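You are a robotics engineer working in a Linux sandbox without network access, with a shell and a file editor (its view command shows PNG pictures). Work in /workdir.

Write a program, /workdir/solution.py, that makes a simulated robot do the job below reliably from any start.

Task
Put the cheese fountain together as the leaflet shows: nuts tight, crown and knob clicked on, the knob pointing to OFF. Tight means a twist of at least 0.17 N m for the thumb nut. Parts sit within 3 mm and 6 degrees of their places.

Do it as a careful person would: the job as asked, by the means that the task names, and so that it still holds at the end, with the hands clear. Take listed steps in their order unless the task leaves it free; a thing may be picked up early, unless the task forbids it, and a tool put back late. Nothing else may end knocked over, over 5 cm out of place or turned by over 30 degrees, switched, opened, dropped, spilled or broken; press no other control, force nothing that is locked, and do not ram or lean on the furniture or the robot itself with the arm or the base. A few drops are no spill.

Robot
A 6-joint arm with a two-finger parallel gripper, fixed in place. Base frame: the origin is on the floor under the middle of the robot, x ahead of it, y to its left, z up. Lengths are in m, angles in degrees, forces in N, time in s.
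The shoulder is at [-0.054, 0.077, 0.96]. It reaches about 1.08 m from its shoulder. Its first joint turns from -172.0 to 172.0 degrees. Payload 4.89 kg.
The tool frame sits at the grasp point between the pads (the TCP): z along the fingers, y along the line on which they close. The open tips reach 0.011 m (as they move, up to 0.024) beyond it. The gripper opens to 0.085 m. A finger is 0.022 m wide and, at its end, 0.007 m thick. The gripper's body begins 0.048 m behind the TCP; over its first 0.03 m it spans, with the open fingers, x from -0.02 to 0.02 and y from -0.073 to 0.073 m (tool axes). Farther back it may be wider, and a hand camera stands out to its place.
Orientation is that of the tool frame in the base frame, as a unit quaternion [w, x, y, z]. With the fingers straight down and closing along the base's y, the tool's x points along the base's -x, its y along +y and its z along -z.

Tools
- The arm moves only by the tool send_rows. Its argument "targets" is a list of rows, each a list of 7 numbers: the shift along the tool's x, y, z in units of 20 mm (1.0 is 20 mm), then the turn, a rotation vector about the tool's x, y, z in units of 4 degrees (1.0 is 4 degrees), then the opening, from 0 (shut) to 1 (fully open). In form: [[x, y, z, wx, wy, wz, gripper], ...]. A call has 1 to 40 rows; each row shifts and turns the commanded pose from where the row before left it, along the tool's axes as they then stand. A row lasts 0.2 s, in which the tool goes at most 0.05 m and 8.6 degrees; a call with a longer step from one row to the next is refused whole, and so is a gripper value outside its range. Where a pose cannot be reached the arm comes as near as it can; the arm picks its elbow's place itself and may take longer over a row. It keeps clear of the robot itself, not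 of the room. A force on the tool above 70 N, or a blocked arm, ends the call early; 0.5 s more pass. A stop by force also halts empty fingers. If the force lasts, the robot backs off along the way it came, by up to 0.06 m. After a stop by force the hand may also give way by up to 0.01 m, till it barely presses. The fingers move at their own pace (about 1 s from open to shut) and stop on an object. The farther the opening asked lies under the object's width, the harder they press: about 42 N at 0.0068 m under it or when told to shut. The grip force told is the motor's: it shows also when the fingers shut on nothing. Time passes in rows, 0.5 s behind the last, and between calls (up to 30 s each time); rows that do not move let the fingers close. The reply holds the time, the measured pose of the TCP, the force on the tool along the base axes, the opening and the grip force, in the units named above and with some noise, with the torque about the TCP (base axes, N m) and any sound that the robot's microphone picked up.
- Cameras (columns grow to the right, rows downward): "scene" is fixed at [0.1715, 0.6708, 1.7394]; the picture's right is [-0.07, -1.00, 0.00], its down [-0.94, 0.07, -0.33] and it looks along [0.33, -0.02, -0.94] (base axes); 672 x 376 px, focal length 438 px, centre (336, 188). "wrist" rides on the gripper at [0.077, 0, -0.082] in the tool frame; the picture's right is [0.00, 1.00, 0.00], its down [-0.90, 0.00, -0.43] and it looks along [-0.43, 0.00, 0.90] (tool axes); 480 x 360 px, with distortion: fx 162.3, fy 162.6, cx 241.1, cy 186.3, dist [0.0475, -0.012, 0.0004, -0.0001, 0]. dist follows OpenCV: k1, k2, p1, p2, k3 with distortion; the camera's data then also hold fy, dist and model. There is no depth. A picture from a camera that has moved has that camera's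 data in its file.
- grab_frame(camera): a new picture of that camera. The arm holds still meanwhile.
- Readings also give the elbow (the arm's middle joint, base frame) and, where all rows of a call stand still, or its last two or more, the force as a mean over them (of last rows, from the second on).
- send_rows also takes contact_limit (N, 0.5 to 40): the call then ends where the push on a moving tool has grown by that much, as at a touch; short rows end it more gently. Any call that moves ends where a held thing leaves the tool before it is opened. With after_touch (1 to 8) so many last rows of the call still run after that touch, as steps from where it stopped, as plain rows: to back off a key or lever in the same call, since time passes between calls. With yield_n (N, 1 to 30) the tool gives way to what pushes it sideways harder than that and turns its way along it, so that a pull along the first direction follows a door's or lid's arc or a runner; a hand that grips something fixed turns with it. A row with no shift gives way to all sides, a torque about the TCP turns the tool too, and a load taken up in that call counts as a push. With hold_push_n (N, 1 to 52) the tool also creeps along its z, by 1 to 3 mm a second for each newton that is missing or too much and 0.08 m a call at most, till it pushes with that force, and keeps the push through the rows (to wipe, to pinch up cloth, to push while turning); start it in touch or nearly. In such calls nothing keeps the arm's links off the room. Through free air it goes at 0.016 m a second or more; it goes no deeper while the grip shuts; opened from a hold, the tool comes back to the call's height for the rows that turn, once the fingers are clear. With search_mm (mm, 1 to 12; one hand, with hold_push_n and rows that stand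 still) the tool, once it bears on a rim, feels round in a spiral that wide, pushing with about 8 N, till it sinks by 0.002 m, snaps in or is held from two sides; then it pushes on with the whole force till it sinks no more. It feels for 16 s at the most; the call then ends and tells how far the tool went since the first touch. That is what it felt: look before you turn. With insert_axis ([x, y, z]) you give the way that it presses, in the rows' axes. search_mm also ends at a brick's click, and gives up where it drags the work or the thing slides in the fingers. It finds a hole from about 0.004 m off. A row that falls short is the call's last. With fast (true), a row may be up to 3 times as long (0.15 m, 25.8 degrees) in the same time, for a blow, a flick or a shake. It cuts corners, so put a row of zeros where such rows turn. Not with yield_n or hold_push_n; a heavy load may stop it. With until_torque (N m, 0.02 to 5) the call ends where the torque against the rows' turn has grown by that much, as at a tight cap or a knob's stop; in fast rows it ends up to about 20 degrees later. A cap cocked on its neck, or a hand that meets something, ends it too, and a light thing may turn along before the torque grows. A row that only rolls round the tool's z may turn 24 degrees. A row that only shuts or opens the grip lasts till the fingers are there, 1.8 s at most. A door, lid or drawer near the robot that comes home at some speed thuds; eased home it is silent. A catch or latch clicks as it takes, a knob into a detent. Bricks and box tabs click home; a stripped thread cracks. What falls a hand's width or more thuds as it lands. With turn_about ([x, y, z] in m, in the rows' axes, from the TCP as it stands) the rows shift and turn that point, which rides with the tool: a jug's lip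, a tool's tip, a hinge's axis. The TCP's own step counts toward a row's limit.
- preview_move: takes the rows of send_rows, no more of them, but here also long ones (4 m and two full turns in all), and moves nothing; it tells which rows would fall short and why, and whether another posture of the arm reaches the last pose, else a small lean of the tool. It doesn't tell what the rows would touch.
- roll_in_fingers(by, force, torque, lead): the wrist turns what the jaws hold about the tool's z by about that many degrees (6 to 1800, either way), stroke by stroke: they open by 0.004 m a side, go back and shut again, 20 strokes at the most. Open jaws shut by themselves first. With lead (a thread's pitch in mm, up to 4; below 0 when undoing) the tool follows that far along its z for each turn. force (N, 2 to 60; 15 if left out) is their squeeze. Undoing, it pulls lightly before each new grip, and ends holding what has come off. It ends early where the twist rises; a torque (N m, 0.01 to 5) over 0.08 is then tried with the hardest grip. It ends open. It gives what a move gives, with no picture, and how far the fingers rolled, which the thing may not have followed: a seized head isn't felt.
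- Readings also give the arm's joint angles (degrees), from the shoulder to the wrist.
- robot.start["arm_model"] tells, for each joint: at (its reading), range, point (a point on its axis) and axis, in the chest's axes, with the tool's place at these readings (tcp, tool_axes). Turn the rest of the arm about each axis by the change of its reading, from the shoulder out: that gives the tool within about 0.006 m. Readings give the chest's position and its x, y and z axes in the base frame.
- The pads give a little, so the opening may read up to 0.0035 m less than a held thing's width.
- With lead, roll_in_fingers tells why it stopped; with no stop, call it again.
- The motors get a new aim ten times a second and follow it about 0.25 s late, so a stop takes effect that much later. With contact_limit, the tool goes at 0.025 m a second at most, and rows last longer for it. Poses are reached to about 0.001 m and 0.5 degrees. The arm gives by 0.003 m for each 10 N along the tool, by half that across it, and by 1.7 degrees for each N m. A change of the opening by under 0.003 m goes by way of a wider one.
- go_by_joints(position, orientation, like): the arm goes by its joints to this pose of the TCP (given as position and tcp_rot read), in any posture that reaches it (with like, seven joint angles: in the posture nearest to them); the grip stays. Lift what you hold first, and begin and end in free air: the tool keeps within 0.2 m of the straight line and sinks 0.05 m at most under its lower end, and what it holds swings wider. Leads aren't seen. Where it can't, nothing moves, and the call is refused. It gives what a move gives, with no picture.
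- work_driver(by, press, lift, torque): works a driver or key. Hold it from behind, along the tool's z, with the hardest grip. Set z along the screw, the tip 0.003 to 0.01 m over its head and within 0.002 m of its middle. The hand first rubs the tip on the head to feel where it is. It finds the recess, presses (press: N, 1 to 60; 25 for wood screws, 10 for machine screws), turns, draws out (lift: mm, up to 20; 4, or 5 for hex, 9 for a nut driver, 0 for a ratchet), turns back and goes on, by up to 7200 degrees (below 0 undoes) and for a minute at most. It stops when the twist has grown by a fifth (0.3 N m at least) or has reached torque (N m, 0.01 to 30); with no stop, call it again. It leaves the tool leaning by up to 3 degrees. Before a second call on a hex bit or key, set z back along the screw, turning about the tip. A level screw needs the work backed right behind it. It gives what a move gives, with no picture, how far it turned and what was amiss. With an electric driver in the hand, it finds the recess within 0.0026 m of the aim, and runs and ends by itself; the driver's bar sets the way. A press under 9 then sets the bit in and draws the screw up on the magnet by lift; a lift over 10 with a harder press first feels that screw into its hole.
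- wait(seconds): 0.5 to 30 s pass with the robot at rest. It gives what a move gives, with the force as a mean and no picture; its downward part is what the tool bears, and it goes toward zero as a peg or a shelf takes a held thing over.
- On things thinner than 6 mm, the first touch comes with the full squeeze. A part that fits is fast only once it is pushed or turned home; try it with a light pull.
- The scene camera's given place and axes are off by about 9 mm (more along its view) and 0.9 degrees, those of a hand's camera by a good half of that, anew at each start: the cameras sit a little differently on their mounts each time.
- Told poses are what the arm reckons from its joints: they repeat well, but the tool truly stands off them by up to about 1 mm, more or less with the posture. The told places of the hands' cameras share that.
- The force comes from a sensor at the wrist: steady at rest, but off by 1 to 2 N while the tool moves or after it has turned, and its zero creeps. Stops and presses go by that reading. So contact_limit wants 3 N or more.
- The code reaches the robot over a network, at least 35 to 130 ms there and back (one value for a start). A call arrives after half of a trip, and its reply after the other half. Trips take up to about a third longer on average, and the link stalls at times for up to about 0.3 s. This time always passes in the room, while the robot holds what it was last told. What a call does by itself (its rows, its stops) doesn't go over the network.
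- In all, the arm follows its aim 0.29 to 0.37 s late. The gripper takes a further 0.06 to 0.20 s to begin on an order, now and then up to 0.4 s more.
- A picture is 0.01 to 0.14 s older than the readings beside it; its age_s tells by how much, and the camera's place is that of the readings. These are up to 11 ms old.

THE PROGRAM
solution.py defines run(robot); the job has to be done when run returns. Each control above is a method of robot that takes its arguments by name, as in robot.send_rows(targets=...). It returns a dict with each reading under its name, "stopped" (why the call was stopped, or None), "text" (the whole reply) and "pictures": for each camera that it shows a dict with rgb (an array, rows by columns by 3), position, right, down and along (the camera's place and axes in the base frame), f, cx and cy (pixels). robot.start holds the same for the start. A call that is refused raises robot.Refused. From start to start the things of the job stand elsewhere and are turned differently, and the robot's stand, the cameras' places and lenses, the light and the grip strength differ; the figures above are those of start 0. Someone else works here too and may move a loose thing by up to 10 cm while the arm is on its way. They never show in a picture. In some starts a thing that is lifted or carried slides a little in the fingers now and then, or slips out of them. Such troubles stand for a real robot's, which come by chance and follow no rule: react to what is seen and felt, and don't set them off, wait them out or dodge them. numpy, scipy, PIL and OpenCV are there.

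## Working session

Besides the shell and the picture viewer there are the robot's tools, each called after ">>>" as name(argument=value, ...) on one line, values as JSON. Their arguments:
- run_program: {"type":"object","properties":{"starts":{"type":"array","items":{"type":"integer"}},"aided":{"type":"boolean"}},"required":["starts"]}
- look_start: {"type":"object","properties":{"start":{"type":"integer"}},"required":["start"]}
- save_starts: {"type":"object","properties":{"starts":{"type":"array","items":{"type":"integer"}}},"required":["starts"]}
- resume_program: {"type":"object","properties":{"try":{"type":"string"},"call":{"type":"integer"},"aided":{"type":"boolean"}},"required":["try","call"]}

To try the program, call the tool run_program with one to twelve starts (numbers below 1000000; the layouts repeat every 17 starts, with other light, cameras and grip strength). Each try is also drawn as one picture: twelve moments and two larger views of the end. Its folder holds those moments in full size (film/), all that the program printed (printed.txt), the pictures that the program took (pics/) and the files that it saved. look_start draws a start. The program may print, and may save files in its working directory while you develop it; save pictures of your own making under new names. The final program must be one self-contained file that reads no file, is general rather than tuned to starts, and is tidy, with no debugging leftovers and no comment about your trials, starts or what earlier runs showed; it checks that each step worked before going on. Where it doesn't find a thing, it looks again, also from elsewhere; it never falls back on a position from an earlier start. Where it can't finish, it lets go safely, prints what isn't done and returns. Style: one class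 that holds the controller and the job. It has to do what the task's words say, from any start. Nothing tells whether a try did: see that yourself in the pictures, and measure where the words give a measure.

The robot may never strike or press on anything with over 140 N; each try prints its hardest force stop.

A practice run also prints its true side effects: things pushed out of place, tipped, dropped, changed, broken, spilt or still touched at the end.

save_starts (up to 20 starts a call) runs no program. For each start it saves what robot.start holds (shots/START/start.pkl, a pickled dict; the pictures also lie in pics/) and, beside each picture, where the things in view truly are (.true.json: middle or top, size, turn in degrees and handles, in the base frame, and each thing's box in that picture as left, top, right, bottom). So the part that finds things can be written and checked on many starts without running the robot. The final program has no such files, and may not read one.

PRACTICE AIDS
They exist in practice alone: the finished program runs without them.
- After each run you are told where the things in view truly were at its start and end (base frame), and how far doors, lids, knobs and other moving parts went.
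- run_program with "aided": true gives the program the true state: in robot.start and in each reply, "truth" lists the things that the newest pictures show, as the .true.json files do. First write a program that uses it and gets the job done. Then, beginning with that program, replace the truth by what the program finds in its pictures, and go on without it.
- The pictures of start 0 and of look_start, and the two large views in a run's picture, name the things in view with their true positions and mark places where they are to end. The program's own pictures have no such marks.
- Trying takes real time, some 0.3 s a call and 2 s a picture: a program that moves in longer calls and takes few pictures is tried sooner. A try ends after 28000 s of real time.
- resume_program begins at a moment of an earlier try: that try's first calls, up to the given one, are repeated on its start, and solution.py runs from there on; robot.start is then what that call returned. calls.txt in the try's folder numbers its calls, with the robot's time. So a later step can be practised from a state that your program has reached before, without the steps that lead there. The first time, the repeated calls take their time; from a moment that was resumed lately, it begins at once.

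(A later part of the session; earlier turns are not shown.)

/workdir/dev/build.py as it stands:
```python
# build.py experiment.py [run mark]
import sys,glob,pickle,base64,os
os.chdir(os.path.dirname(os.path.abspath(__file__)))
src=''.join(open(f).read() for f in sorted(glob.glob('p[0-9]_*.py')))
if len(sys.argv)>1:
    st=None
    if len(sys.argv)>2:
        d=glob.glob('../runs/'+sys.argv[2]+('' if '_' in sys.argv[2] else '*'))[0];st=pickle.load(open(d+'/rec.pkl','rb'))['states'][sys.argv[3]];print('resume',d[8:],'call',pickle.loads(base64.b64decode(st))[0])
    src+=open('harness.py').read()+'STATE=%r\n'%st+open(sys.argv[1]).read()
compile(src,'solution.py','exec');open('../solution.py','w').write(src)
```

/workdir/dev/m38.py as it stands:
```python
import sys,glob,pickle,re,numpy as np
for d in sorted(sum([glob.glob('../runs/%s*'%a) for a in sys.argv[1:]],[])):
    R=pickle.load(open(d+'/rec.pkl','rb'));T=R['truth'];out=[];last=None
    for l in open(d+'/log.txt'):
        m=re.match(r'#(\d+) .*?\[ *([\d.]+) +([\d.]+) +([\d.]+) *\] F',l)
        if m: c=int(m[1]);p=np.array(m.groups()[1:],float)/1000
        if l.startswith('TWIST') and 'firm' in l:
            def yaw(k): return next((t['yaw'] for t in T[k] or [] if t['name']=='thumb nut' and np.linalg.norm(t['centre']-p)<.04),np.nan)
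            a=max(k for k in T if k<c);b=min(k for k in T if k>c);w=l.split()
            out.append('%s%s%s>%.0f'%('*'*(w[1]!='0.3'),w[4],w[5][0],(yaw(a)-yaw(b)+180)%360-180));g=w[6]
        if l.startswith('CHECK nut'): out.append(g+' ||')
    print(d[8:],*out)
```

View /tmp/ends.png

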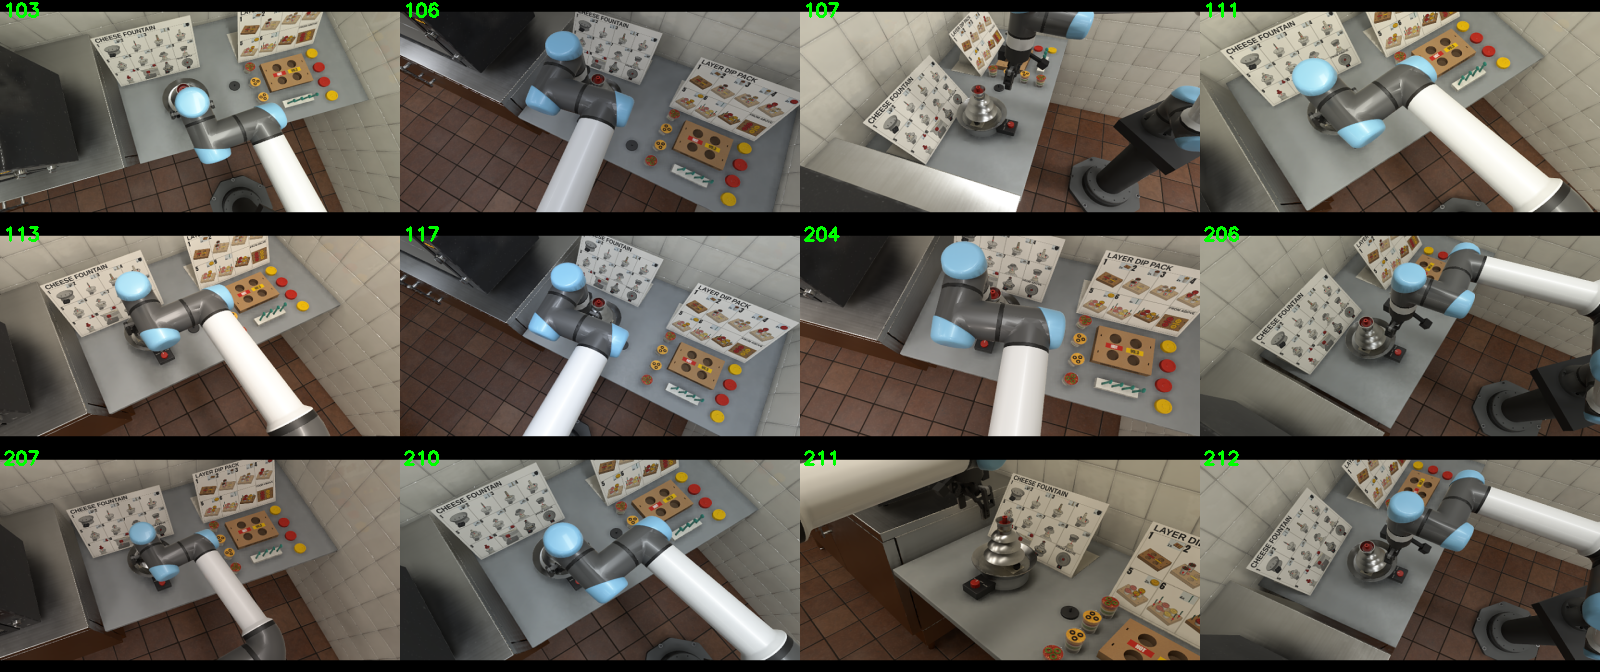

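>>> run_program(starts=[42,40,214,216,218,220], aided=true)

```text
start 42: the program ran to its end; ended at 1308 s after 568 calls; force stops 0; side effects: none; picture: runs/030_start42/film.png
truly, at the start (base frame, m): fountain base middle [0.571, 0.705, 0.789], turned -45.0 degrees; auger middle [0.726, 0.521, 0.839], turned -45.0 degrees; fountain tower middle [0.843, 0.648, 0.824], turned -119.0 degrees; large fountain tier middle [0.487, 0.904, 0.758], turned -142.0 degrees; medium fountain tier middle [0.317, 0.811, 0.756], turned 65.0 degrees; small fountain tier middle [0.388, 0.663, 0.755], turned -38.0 degrees; auger bearing middle [0.541, 0.48, 0.757], turned 173.0 degrees; thumb nut middle [0.431, 0.598, 0.751], turned -139.0 degrees; thumb nut middle [0.466, 0.533, 0.751], turned 62.0 degrees; fountain crown middle [0.702, 0.603, 0.753], turned -47.0 degrees; heat knob middle [0.607, 0.468, 0.749], turned -137.0 degrees
truly, at the end (base frame, m): fountain base middle [0.571, 0.705, 0.789], turned -45.0 degrees; fountain tower middle [0.588, 0.722, 0.894], turned -44.0 degrees; large fountain tier middle [0.589, 0.722, 0.869], turned -114.0 degrees; medium fountain tier middle [0.588, 0.722, 0.909], turned 85.0 degrees; small fountain tier middle [0.588, 0.722, 0.944], turned -52.0 degrees; auger bearing middle [0.588, 0.723, 0.99], turned -171.0 degrees; fountain crown middle [0.588, 0.722, 0.981], turned -67.0 degrees; heat knob middle [0.496, 0.628, 0.789], turned -44.0 degrees; auger rest middle [0.726, 0.521, 0.754], turned -45.0 degrees
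truly, parts that move: mini oven timer dial turns from 0 (shut) to 270 (open) degrees: 0 at the start, 0 to 0 on the way, 0 at the end
nut 2: it is not where it was
medium tier: it slipped out of the fingers
medium tier: it slipped out of the fingers
The fountain is together.

start 40: the program ran to its end; ended at 1246 s after 520 calls; force stops 0; side effects: none; picture: runs/030_start40/film.png
truly, at the start (base frame, m): fountain base middle [0.47, 0.75, 0.789], turned -45.0 degrees; auger middle [0.668, 0.566, 0.839], turned -36.0 degrees; fountain tower middle [0.711, 0.685, 0.824], turned -79.0 degrees; large fountain tier middle [0.364, 0.972, 0.758], turned 74.0 degrees; medium fountain tier middle [0.196, 0.793, 0.756], turned 138.0 degrees; small fountain tier middle [0.275, 0.7, 0.755], turned -42.0 degrees; auger bearing middle [0.491, 0.542, 0.757], turned 122.0 degrees; thumb nut middle [0.29, 0.872, 0.751], turned 133.0 degrees; thumb nut middle [0.413, 0.521, 0.751], turned -176.0 degrees; fountain crown middle [0.539, 0.598, 0.753], turned -46.0 degrees; heat knob middle [0.588, 0.482, 0.749], turned -173.0 degrees
truly, at the end (base frame, m): fountain base middle [0.468, 0.751, 0.789], turned -45.0 degrees; fountain tower middle [0.485, 0.769, 0.894], turned -45.0 degrees; large fountain tier middle [0.485, 0.769, 0.868], turned 104.0 degrees; medium fountain tier middle [0.485, 0.769, 0.909], turned 123.0 degrees; small fountain tier middle [0.485, 0.769, 0.944], turned -52.0 degrees; auger bearing middle [0.485, 0.769, 0.99], turned 125.0 degrees; fountain crown middle [0.485, 0.769, 0.981], turned -37.0 degrees; heat knob middle [0.393, 0.674, 0.789], turned -45.0 degrees; auger rest middle [0.668, 0.566, 0.754], turned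 -36.0 degrees
truly, parts that move: mini oven timer dial turns from 0 (shut) to 270 (open) degrees: 0 at the start, 0 to 0 on the way, 0 at the end; mini oven temperature dial turns from 0 (shut) to 270 (open) degrees: 0 at the start, 0 to 0 on the way, 0 at the end
large tier: it is not where it was
large tier: it slipped out of the fingers
The fountain is together.

start 214: the program ran to its end; ended at 1122 s after 479 calls; force stops 0; side effects: none; picture: runs/030_start214/film.png
truly, at the start (base frame, m): fountain base middle [0.488, 0.746, 0.789], turned -48.0 degrees; auger middle [0.671, 0.615, 0.839], turned -48.0 degrees; fountain tower middle [0.766, 0.714, 0.824], turned -148.0 degrees; large fountain tier middle [0.338, 0.903, 0.758], turned -44.0 degrees; medium fountain tier middle [0.185, 0.812, 0.756], turned -165.0 degrees; small fountain tier middle [0.26, 0.697, 0.755], turned -46.0 degrees; auger bearing middle [0.347, 0.601, 0.757], turned 82.0 degrees; thumb nut middle [0.619, 0.667, 0.751], turned -117.0 degrees; thumb nut middle [0.494, 0.495, 0.751], turned 140.0 degrees; fountain crown middle [0.562, 0.571, 0.753], turned 73.0 degrees; heat knob middle [0.533, 0.448, 0.749], turned 76.0 degrees; hot dip cup middle [0.6, 0.38, 0.774], turned 5.0 degrees
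truly, at the end (base frame, m): fountain base middle [0.486, 0.744, 0.789], turned -47.0 degrees; fountain tower middle [0.504, 0.762, 0.894], turned -47.0 degrees; large fountain tier middle [0.505, 0.762, 0.869], turned -60.0 degrees; medium fountain tier middle [0.504, 0.762, 0.909], turned 171.0 degrees; small fountain tier middle [0.504, 0.762, 0.944], turned -58.0 degrees; auger bearing middle [0.504, 0.762, 0.99], turned 70.0 degrees; fountain crown middle [0.504, 0.762, 0.981], turned 85.0 degrees; heat knob middle [0.407, 0.671, 0.789], turned -47.0 degrees; auger rest middle [0.671, 0.615, 0.754], turned -48.0 degrees
truly, parts that move: mini oven timer dial turns from 0 (shut) to 270 (open) degrees: 0 at the start, 0 to 0 on the way, 0 at the end; mini oven temperature dial turns from 0 (shut) to 270 (open) degrees: 0 at the start, 0 to 0 on the way, 0 at the end
bearing: it is not where it was
The fountain is together.

start 216: the program ran to its end; ended at 1007 s after 403 calls; force stops 0; side effects: none; picture: runs/030_start216/film.png
truly, at the start (base frame, m): fountain base middle [0.525, 0.623, 0.789], turned -49.0 degrees; auger middle [0.693, 0.392, 0.839], turned -69.0 degrees; fountain tower middle [0.814, 0.555, 0.824], turned -36.0 degrees; large fountain tier middle [0.431, 0.824, 0.758], turned 137.0 degrees; medium fountain tier middle [0.281, 0.711, 0.756], turned 105.0 degrees; small fountain tier middle [0.348, 0.558, 0.755], turned -53.0 degrees; auger bearing middle [0.728, 0.49, 0.757], turned 162.0 degrees; thumb nut middle [0.561, 0.359, 0.751], turned -7.0 degrees; thumb nut middle [0.658, 0.46, 0.751], turned -134.0 degrees; fountain crown middle [0.625, 0.321, 0.753], turned 110.0 degrees; heat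 knob middle [0.557, 0.443, 0.749], turned -140.0 degrees
truly, at the end (base frame, m): fountain base middle [0.524, 0.623, 0.789], turned -48.0 degrees; fountain tower middle [0.543, 0.641, 0.894], turned -48.0 degrees; large fountain tier middle [0.543, 0.641, 0.869], turned 149.0 degrees; medium fountain tier middle [0.543, 0.64, 0.909], turned 87.0 degrees; small fountain tier middle [0.543, 0.64, 0.944], turned -53.0 degrees; auger bearing middle [0.542, 0.64, 0.99], turned 174.0 degrees; fountain crown middle [0.543, 0.641, 0.981], turned 146.0 degrees; heat knob middle [0.445, 0.551, 0.789], turned -47.0 degrees; auger rest middle [0.693, 0.392, 0.754], turned -69.0 degrees
large tier: it is not where it was
The fountain is together.

start 218: the program ran to its end; ended at 898 s after 366 calls; force stops 0; side effects: none; picture: runs/030_start218/film.png
truly, at the start (base frame, m): fountain base middle [0.373, 0.7, 0.789], turned -45.0 degrees; auger middle [0.485, 0.497, 0.839], turned -10.0 degrees; fountain tower middle [0.529, 0.64, 0.824], turned 44.0 degrees; large fountain tier middle [0.245, 0.907, 0.758], turned -45.0 degrees; medium fountain tier middle [0.144, 0.804, 0.756], turned -45.0 degrees; small fountain tier middle [0.174, 0.652, 0.755], turned -36.0 degrees; auger bearing middle [0.433, 0.399, 0.757], turned -133.0 degrees; thumb nut middle [0.265, 0.564, 0.751], turned 109.0 degrees; thumb nut middle [0.079, 0.727, 0.751], turned 79.0 degrees; fountain crown middle [0.297, 0.468, 0.753], turned -64.0 degrees; heat knob middle [0.371, 0.431, 0.749], turned -168.0 degrees; tasting spoon middle [0.598, 0.272, 0.793], turned -45.0 degrees; tasting spoon middle [0.624, 0.245, 0.793], turned -45.0 degrees; tasting spoon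 middle [0.651, 0.218, 0.793], turned -45.0 degrees; tasting spoon middle [0.678, 0.192, 0.793], turned -45.0 degrees; hot dip cup middle [0.494, 0.345, 0.774], turned 5.0 degrees
truly, at the end (base frame, m): fountain base middle [0.37, 0.699, 0.789], turned -45.0 degrees; fountain tower middle [0.387, 0.717, 0.894], turned 135.0 degrees; large fountain tier middle [0.387, 0.717, 0.869], turned -23.0 degrees; medium fountain tier middle [0.387, 0.717, 0.909], turned -61.0 degrees; small fountain tier middle [0.387, 0.717, 0.944], turned -46.0 degrees; auger bearing middle [0.387, 0.717, 0.99], turned -81.0 degrees; fountain crown middle [0.387, 0.717, 0.981], turned -64.0 degrees; heat knob middle [0.293, 0.623, 0.789], turned -44.0 degrees; auger rest middle [0.485, 0.497, 0.754], turned -10.0 degrees
truly, parts that move: mini oven timer dial turns from 0 (shut) to 270 (open) degrees: 0 at the start, 0 to 0 on the way, 0 at the end; mini oven temperature dial turns from 0 (shut) to 270 (open) degrees: 0 at the start, 0 to 0 on the way, 0 at the end
The fountain is together.

start 220: the program ran to its end; ended at 890 s after 358 calls; force stops 0; side effects: none; picture: runs/030_start220/film.png
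truly, at the start (base frame, m): fountain base middle [0.36, 0.65, 0.789], turned -46.0 degrees; auger middle [0.529, 0.426, 0.839], turned -63.0 degrees; fountain tower middle [0.639, 0.561, 0.824], turned -111.0 degrees; large fountain tier middle [0.261, 0.841, 0.758], turned -36.0 degrees; medium fountain tier middle [0.111, 0.73, 0.756], turned -44.0 degrees; small fountain tier middle [0.218, 0.545, 0.755], turned -44.0 degrees; auger bearing middle [0.523, 0.574, 0.757], turned -141.0 degrees; thumb nut middle [0.393, 0.457, 0.751], turned 167.0 degrees; thumb nut middle [0.325, 0.44, 0.751], turned -138.0 degrees; fountain crown middle [0.47, 0.494, 0.753], turned -62.0 degrees; heat knob middle [0.445, 0.387, 0.749], turned 117.0 degrees; tasting spoon middle [0.598, 0.201, 0.793], turned -45.0 degrees; tasting spoon middle [0.624, 0.175, 0.793], turned -45.0 degrees; hot dip cup middle [0.494, 0.274, 0.774], turned 5.0 degrees; tasting spoon middle [0.651, 0.148, 0.793], turned -45.0 degrees; mild dip cup middle [0.559, 0.332, 0.774], turned 105.0 degrees
truly, at the end (base frame, m): fountain base middle [0.36, 0.65, 0.789], turned -46.0 degrees; fountain tower middle [0.378, 0.668, 0.894], turned -46.0 degrees; large fountain tier middle [0.378, 0.668, 0.869], turned -4.0 degrees; medium fountain tier middle [0.378, 0.668, 0.909], turned -66.0 degrees; small fountain tier middle [0.378, 0.668, 0.944], turned -36.0 degrees; auger bearing middle [0.378, 0.668, 0.99], turned -174.0 degrees; fountain crown middle [0.378, 0.668, 0.981], turned -47.0 degrees; heat knob middle [0.283, 0.575, 0.789], turned -45.0 degrees; auger rest middle [0.529, 0.426, 0.754], turned -63.0 degrees
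The fountain is together.
```

```bash
cd /workdir/dev; python3 build.py; python3 m38.py 030; for d in ../runs/030_*; do ./L $(basename $d) | grep -oE "heard': '[^']*'|^SLID [a-z]*" | sed "s/heard': //" | tr '\n' ' '; echo; done
```

```text
030_start214 54f>49 54f>46 54f>53 43S>25 8S>8 6S>5 g33 || 48f>47 48f>45 48f>45 48f>45 47f>44 11S>8 4S>4 g34 ||
030_start216 54f>60 54f>49 46S>36 3S>2 1S>1 g39 || 54f>49 54f>45 52S>43 9S>9 5S>4 g39 ||
030_start218 13S>8 1S>1 g39 || 54f>52 54f>53 54f>53 11S>12 6S>7 g40 ||
030_start220 54f>47 54f>53 54f>36 18S>8 1S>1 0S>0 g37 || 54f>54 54f>62 26S>19 1S>1 1S>2 g37 ||
030_start40 54f>46 54f>45 39S>27 1S>2 2S>1 g20 || 54f>45 54f>46 54f>45 54f>45 54f>45 54f>45 54f>45 *54f>45 *54f>44 *26S>15 *0S>2 *1S>1 g20 ||
030_start42 54f>56 22S>14 5S>4 1S>2 g32 || 49S>42 39S>38 35S>35 21f>21 44S>37 47S>46 38S>38 *40S>41 *17f>17 *40S>34 *50S>50 *35S>35 *17f>16 *40S>33 *11S>12 *6S>6 g32 ||
SLID auger 'snap' 'snap' 
'snap' 'snap' 
'snap' 'snap' 
'snap' 'snap' 
SLID tower SLID large 'snap' 'snap' 
'snap' 'snap' 
```

```bash
cd /workdir; cmp solution.py dev/final_v1.py && echo same; wc -l solution.py; grep -n "def draw_tight" -A60 solution.py
```

```text
same
1783 solution.py
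1682:    def draw_tight(self, name, high, low):
1683-        """Turns a nut on in slow, firm strokes; tells whether two in a row met the twist asked for at once.
1684-
1685-        A stop late in a stroke does not count, since the sensor's zero drifts as the hand turns.
1686-        After a stop, the next stroke takes the nut's eight sides as the jaws last held them.
1687-        """
1688-        stops, start = 0, low + 54
1689-        for twist in TWISTS:
1690-            self.regrip(name, min(high, start), 0)
1691-            first = self.yaw_on_base()
1692-            self.send(self.arc(name, low, 4), until_torque=twist)
1693-            last, stopped = self.yaw_on_base(), "torque" in (self.reply["stopped"] or "")
1694-            stops = stops + 1 if stopped and wrap(first - last) < 14 else 0
1695-            start = low + (16 + (last - low - 16) % 45 if stopped else 54)
1696-            self.see_nut(name)
1697-            if stops == 2:
1698-                return True
1699-        return False
1700-
1701-    def screw_down(self, name):
1702-        high, low = self.stroke_range(name)
1703-        one = hold(name, 0, NUT_PITCH)
1704-        merit, entry = max((self.merit(name, self.round_nut(name, yaw), one, 0.025 * one.axes[2]), yaw)
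1705-                           for yaw in np.arange(low, high, 6))
1706-        if merit == -np.inf:
1707-            raise RuntimeError("the hand has no room to get at it")
1708-        self.travel(shifted(self.round_nut(name, entry), 0.025 * UP), one.opening)
1709-        self.see_nut(name)
1710-        if not self.slide(self.round_nut(name, entry), contact_limit=4):
1711-            self.failed.append(self.tool)
1712-            raise RuntimeError("the hand met something near it")
1713-        self.run_down(name, high, low)
1714-        tight = self.draw_tight(name, high, low)
1715-        self.send(self.arc(name, entry))
1716-        self.slide(shifted(self.aim, 0.025 * UP))
1717-        self.see_nut(name)
1718-        if not tight or self.things[name].place[2] > self.seat_of(name).place[2] + 0.003:
1719-            raise RuntimeError("it does not draw tight on the plate")
1720-
1721-    # ------------------------------------------------------------ the whole
1722-
1723-    def stand_back(self):
1724-        """Puts a held part back on the table, and takes the hand up off the work."""
1725-        if not self.held:
1726-            self.set_opening(max(self.opening, self.width + 0.008))
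1727-            self.slide(within_reach(shifted(self.aim, 0.05 * UP)), contact_limit=15)
1728-            return
1729-        self.see_held(self.look())
1730-        if tilt_of(self.stood) < UPRIGHT and self.stood.place[2] < self.room.place[2] + 2 * REST_HEIGHT:
1731-            self.put_down(self.stood)
1732-        else:
1733-            self.set_aside()
1734-
1735-    def mount(self, name, attempt):
1736-        """Does one step of the leaflet; after any trouble it looks round first."""
1737-        if attempt:
1738-            self.stand_back()
1739-            self.look_round(attempt, None if self.is_seated(name) else name)
1740-        if not self.is_seated(name):
1741-            self.fetch(name)
1742-            self.bring(name)
```

>>> run_program(starts=[314,316,318,319,320,322])

```text
start 314: the program ran to its end; ended at 1088 s after 475 calls; force stops 0; side effects: none; picture: runs/031_start314/film.png
truly, at the start (base frame, m): fountain base middle [0.571, 0.705, 0.789], turned -45.0 degrees; auger middle [0.726, 0.521, 0.839], turned -45.0 degrees; fountain tower middle [0.843, 0.648, 0.824], turned -119.0 degrees; large fountain tier middle [0.487, 0.904, 0.758], turned -142.0 degrees; medium fountain tier middle [0.317, 0.811, 0.756], turned 65.0 degrees; small fountain tier middle [0.388, 0.663, 0.755], turned -38.0 degrees; auger bearing middle [0.541, 0.48, 0.757], turned 173.0 degrees; thumb nut middle [0.431, 0.598, 0.751], turned -139.0 degrees; thumb nut middle [0.466, 0.533, 0.751], turned 62.0 degrees; fountain crown middle [0.702, 0.603, 0.753], turned -47.0 degrees; heat knob middle [0.607, 0.468, 0.749], turned -137.0 degrees; mini oven temperature dial middle [0.081, 0.97, 1.166], turned to 0.0 degrees (shut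 0.0, open 270.0); mini oven timer dial middle [0.081, 0.97, 1.03], turned to 0.0 degrees (shut 0.0, open 270.0)
truly, at the end (base frame, m): fountain base middle [0.57, 0.704, 0.789], turned -45.0 degrees; fountain tower middle [0.588, 0.722, 0.894], turned -45.0 degrees; large fountain tier middle [0.588, 0.722, 0.868], turned -109.0 degrees; medium fountain tier middle [0.588, 0.722, 0.908], turned 50.0 degrees; small fountain tier middle [0.588, 0.722, 0.944], turned -23.0 degrees; auger bearing middle [0.589, 0.722, 0.99], turned -172.0 degrees; fountain crown middle [0.588, 0.722, 0.981], turned -69.0 degrees; heat knob middle [0.494, 0.628, 0.789], turned -45.0 degrees; auger rest middle [0.726, 0.521, 0.754], turned -45.0 degrees
truly, parts that move: mini oven temperature dial turns from 0 (shut) to 270 (open) degrees: 0 at the start, 0 to 0 on the way, 0 at the end; mini oven timer dial turns from 0 (shut) to 270 (open) degrees: 0 at the start, 0 to 0 on the way, 0 at the end
The fountain is together.

start 316: the program ran to its end; ended at 1035 s after 459 calls; force stops 0; side effects: none; picture: runs/031_start316/film.png
truly, at the start (base frame, m): fountain base middle [0.488, 0.746, 0.789], turned -48.0 degrees; auger middle [0.671, 0.615, 0.839], turned -48.0 degrees; fountain tower middle [0.766, 0.714, 0.824], turned -148.0 degrees; large fountain tier middle [0.338, 0.903, 0.758], turned -44.0 degrees; medium fountain tier middle [0.185, 0.812, 0.756], turned -165.0 degrees; small fountain tier middle [0.26, 0.697, 0.755], turned -46.0 degrees; auger bearing middle [0.347, 0.601, 0.757], turned 82.0 degrees; thumb nut middle [0.619, 0.667, 0.751], turned -117.0 degrees; thumb nut middle [0.494, 0.495, 0.751], turned 140.0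 degrees; fountain crown middle [0.562, 0.571, 0.753], turned 73.0 degrees; heat knob middle [0.533, 0.448, 0.749], turned 76.0 degrees
truly, at the end (base frame, m): fountain base middle [0.487, 0.744, 0.789], turned -48.0 degrees; fountain tower middle [0.504, 0.762, 0.894], turned 131.0 degrees; large fountain tier middle [0.504, 0.762, 0.869], turned -57.0 degrees; medium fountain tier middle [0.504, 0.761, 0.909], turned 170.0 degrees; small fountain tier middle [0.504, 0.762, 0.944], turned -59.0 degrees; auger bearing middle [0.505, 0.762, 0.99], turned 72.0 degrees; fountain crown middle [0.504, 0.762, 0.981], turned 84.0 degrees; heat knob middle [0.406, 0.673, 0.789], turned -48.0 degrees; auger rest middle [0.671, 0.615, 0.754], turned -48.0 degrees
truly, parts that move: mini oven timer dial turns from 0 (shut) to 270 (open) degrees: 0 at the start, 0 to 0 on the way, 0 at the end; mini oven temperature dial turns from 0 (shut) to 270 (open) degrees: 0 at the start, 0 to 0 on the way, 0 at the end
The fountain is together.

start 318: the program ran to its end; ended at 1123 s after 472 calls; force stops 0; side effects: none; picture: runs/031_start318/film.png
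truly, at the start (base frame, m): fountain base middle [0.525, 0.623, 0.789], turned -49.0 degrees; auger middle [0.693, 0.392, 0.839], turned -69.0 degrees; fountain tower middle [0.814, 0.555, 0.824], turned -36.0 degrees; large fountain tier middle [0.431, 0.824, 0.758], turned 137.0 degrees; medium fountain tier middle [0.281, 0.711, 0.756], turned 105.0 degrees; small fountain tier middle [0.348, 0.558, 0.755], turned -53.0 degrees; auger bearing middle [0.728, 0.49, 0.757], turned 162.0 degrees; thumb nut middle [0.561, 0.359, 0.751], turned -7.0 degrees; thumb nut middle [0.658, 0.46, 0.751], turned -134.0 degrees; fountain crown middle [0.625, 0.321, 0.753], turned 110.0 degrees; heat knob middle [0.557, 0.443, 0.749], turned -140.0 degrees; hot dip cup middle [0.67, 0.239, 0.774], turned 5.0 degrees
truly, at the end (base frame, m): fountain base middle [0.524, 0.623, 0.789], turned -48.0 degrees; fountain tower middle [0.541, 0.64, 0.894], turned -48.0 degrees; large fountain tier middle [0.541, 0.64, 0.869], turned 120.0 degrees; medium fountain tier middle [0.542, 0.64, 0.909], turned 87.0 degrees; small fountain tier middle [0.542, 0.64, 0.944], turned -48.0 degrees; auger bearing middle [0.542, 0.64, 0.99], turned 169.0 degrees; fountain crown middle [0.541, 0.64, 0.981], turned 151.0 degrees; heat knob middle [0.444, 0.55, 0.789], turned -45.0 degrees; auger rest middle [0.693, 0.392, 0.754], turned -69.0 degrees
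large tier: it is not where it was
bearing: it does not go onto its seat
The fountain is together.

start 319: the program ran to its end; ended at 898 s after 367 calls; force stops 0; side effects: none; picture: runs/031_start319/film.png
truly, at the start (base frame, m): fountain base middle [0.465, 0.67, 0.789], turned -45.0 degrees; auger middle [0.643, 0.469, 0.839], turned -46.0 degrees; fountain tower middle [0.735, 0.628, 0.824], turned -11.0 degrees; large fountain tier middle [0.358, 0.85, 0.758], turned 138.0 degrees; medium fountain tier middle [0.181, 0.727, 0.756], turned -75.0 degrees; small fountain tier middle [0.294, 0.621, 0.755], turned -42.0 degrees; auger bearing middle [0.579, 0.394, 0.757], turned 47.0 degrees; thumb nut middle [0.368, 0.512, 0.751], turned 72.0 degrees; thumb nut middle [0.51, 0.455, 0.751], turned -162.0 degrees; fountain crown middle [0.577, 0.522, 0.753], turned 74.0 degrees; heat knob middle [0.461, 0.41, 0.749], turned -56.0 degrees; tasting spoon middle [0.704, 0.237, 0.793], turned -45.0 degrees; tasting spoon middle [0.73, 0.21, 0.793], turned -45.0 degrees; tasting spoon middle [0.757, 0.183, 0.793], turned -45.0 degrees; hot dip cup middle [0.6, 0.31, 0.774], turned 5.0 degrees; tasting spoon middle [0.784, 0.157, 0.793], turned -45.0 degrees
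truly, at the end (base frame, m): fountain base middle [0.462, 0.668, 0.789], turned -41.0 degrees; fountain tower middle [0.478, 0.687, 0.894], turned -41.0 degrees; large fountain tier middle [0.478, 0.687, 0.868], turned 169.0 degrees; medium fountain tier middle [0.478, 0.687, 0.909], turned -88.0 degrees; small fountain tier middle [0.478, 0.687, 0.944], turned -5.0 degrees; auger bearing middle [0.478, 0.687, 0.99], turned 96.0 degrees; fountain crown middle [0.478, 0.687, 0.981], turned 84.0 degrees; heat knob middle [0.392, 0.586, 0.789], turned -40.0 degrees; auger rest middle [0.643, 0.469, 0.754], turned -46.0 degrees
The fountain is together.

start 320: the program ran to its end; ended at 921 s after 369 calls; force stops 0; side effects: none; picture: runs/031_start320/film.png
truly, at the start (base frame, m): fountain base middle [0.373, 0.7, 0.789], turned -45.0 degrees; auger middle [0.485, 0.497, 0.839], turned -10.0 degrees; fountain tower middle [0.529, 0.64, 0.824], turned 44.0 degrees; large fountain tier middle [0.245, 0.907, 0.758], turned -45.0 degrees; medium fountain tier middle [0.144, 0.804, 0.756], turned -45.0 degrees; small fountain tier middle [0.174, 0.652, 0.755], turned -36.0 degrees; auger bearing middle [0.433, 0.399, 0.757], turned -133.0 degrees; thumb nut middle [0.265, 0.564, 0.751], turned 109.0 degrees; thumb nut middle [0.079, 0.727, 0.751], turned 79.0 degrees; fountain crown middle [0.297, 0.468, 0.753], turned -64.0 degrees; heat knob middle [0.371, 0.431, 0.749], turned -168.0 degrees; hot dip cup middle [0.494, 0.345, 0.774], turned 5.0 degrees; tasting spoon middle [0.598, 0.272, 0.793], turned -45.0 degrees; tasting spoon middle [0.624, 0.245, 0.793], turned -45.0 degrees; tasting spoon middle [0.651, 0.218, 0.793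], turned -45.0 degrees; tasting spoon middle [0.678, 0.192, 0.793], turned -45.0 degrees
truly, at the end (base frame, m): fountain base middle [0.372, 0.699, 0.789], turned -45.0 degrees; fountain tower middle [0.39, 0.717, 0.894], turned 135.0 degrees; large fountain tier middle [0.389, 0.717, 0.869], turned -23.0 degrees; medium fountain tier middle [0.39, 0.717, 0.909], turned -60.0 degrees; small fountain tier middle [0.39, 0.717, 0.944], turned -51.0 degrees; auger bearing middle [0.39, 0.717, 0.99], turned -93.0 degrees; fountain crown middle [0.39, 0.717, 0.981], turned -67.0 degrees; heat knob middle [0.297, 0.622, 0.789], turned -44.0 degrees; auger rest middle [0.485, 0.497, 0.754], turned -10.0 degrees
truly, parts that move: mini oven timer dial turns from 0 (shut) to 270 (open) degrees: 0 at the start, 0 to 0 on the way, 0 at the end
The fountain is together.

start 322: the program ran to its end; ended at 913 s after 377 calls; force stops 0; side effects: none; picture: runs/031_start322/film.png
truly, at the start (base frame, m): fountain base middle [0.36, 0.65, 0.789], turned -46.0 degrees; auger middle [0.529, 0.426, 0.839], turned -63.0 degrees; fountain tower middle [0.639, 0.561, 0.824], turned -111.0 degrees; large fountain tier middle [0.261, 0.841, 0.758], turned -36.0 degrees; medium fountain tier middle [0.111, 0.73, 0.756], turned -44.0 degrees; small fountain tier middle [0.218, 0.545, 0.755], turned -44.0 degrees; auger bearing middle [0.523, 0.574, 0.757], turned -141.0 degrees; thumb nut middle [0.393, 0.457, 0.751], turned 167.0 degrees; thumb nut middle [0.325, 0.44, 0.751], turned -138.0 degrees; fountain crown middle [0.47, 0.494, 0.753], turned -62.0 degrees; heat knob middle [0.445, 0.387, 0.749], turned 117.0 degrees
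truly, at the end (base frame, m): fountain base middle [0.358, 0.651, 0.789], turned -46.0 degrees; fountain tower middle [0.376, 0.669, 0.894], turned -46.0 degrees; large fountain tier middle [0.376, 0.668, 0.869], turned 2.0 degrees; medium fountain tier middle [0.376, 0.668, 0.909], turned -60.0 degrees; small fountain tier middle [0.376, 0.668, 0.944], turned -31.0 degrees; auger bearing middle [0.377, 0.669, 0.99], turned -162.0 degrees; thumb nut middle [0.415, 0.627, 0.824], turned 154.0 degrees; fountain crown middle [0.376, 0.669, 0.981], turned -42.0 degrees; heat knob middle [0.281, 0.576, 0.789], turned -46.0 degrees; auger rest middle [0.529, 0.426, 0.754], turned -63.0 degrees
The fountain is together.
```

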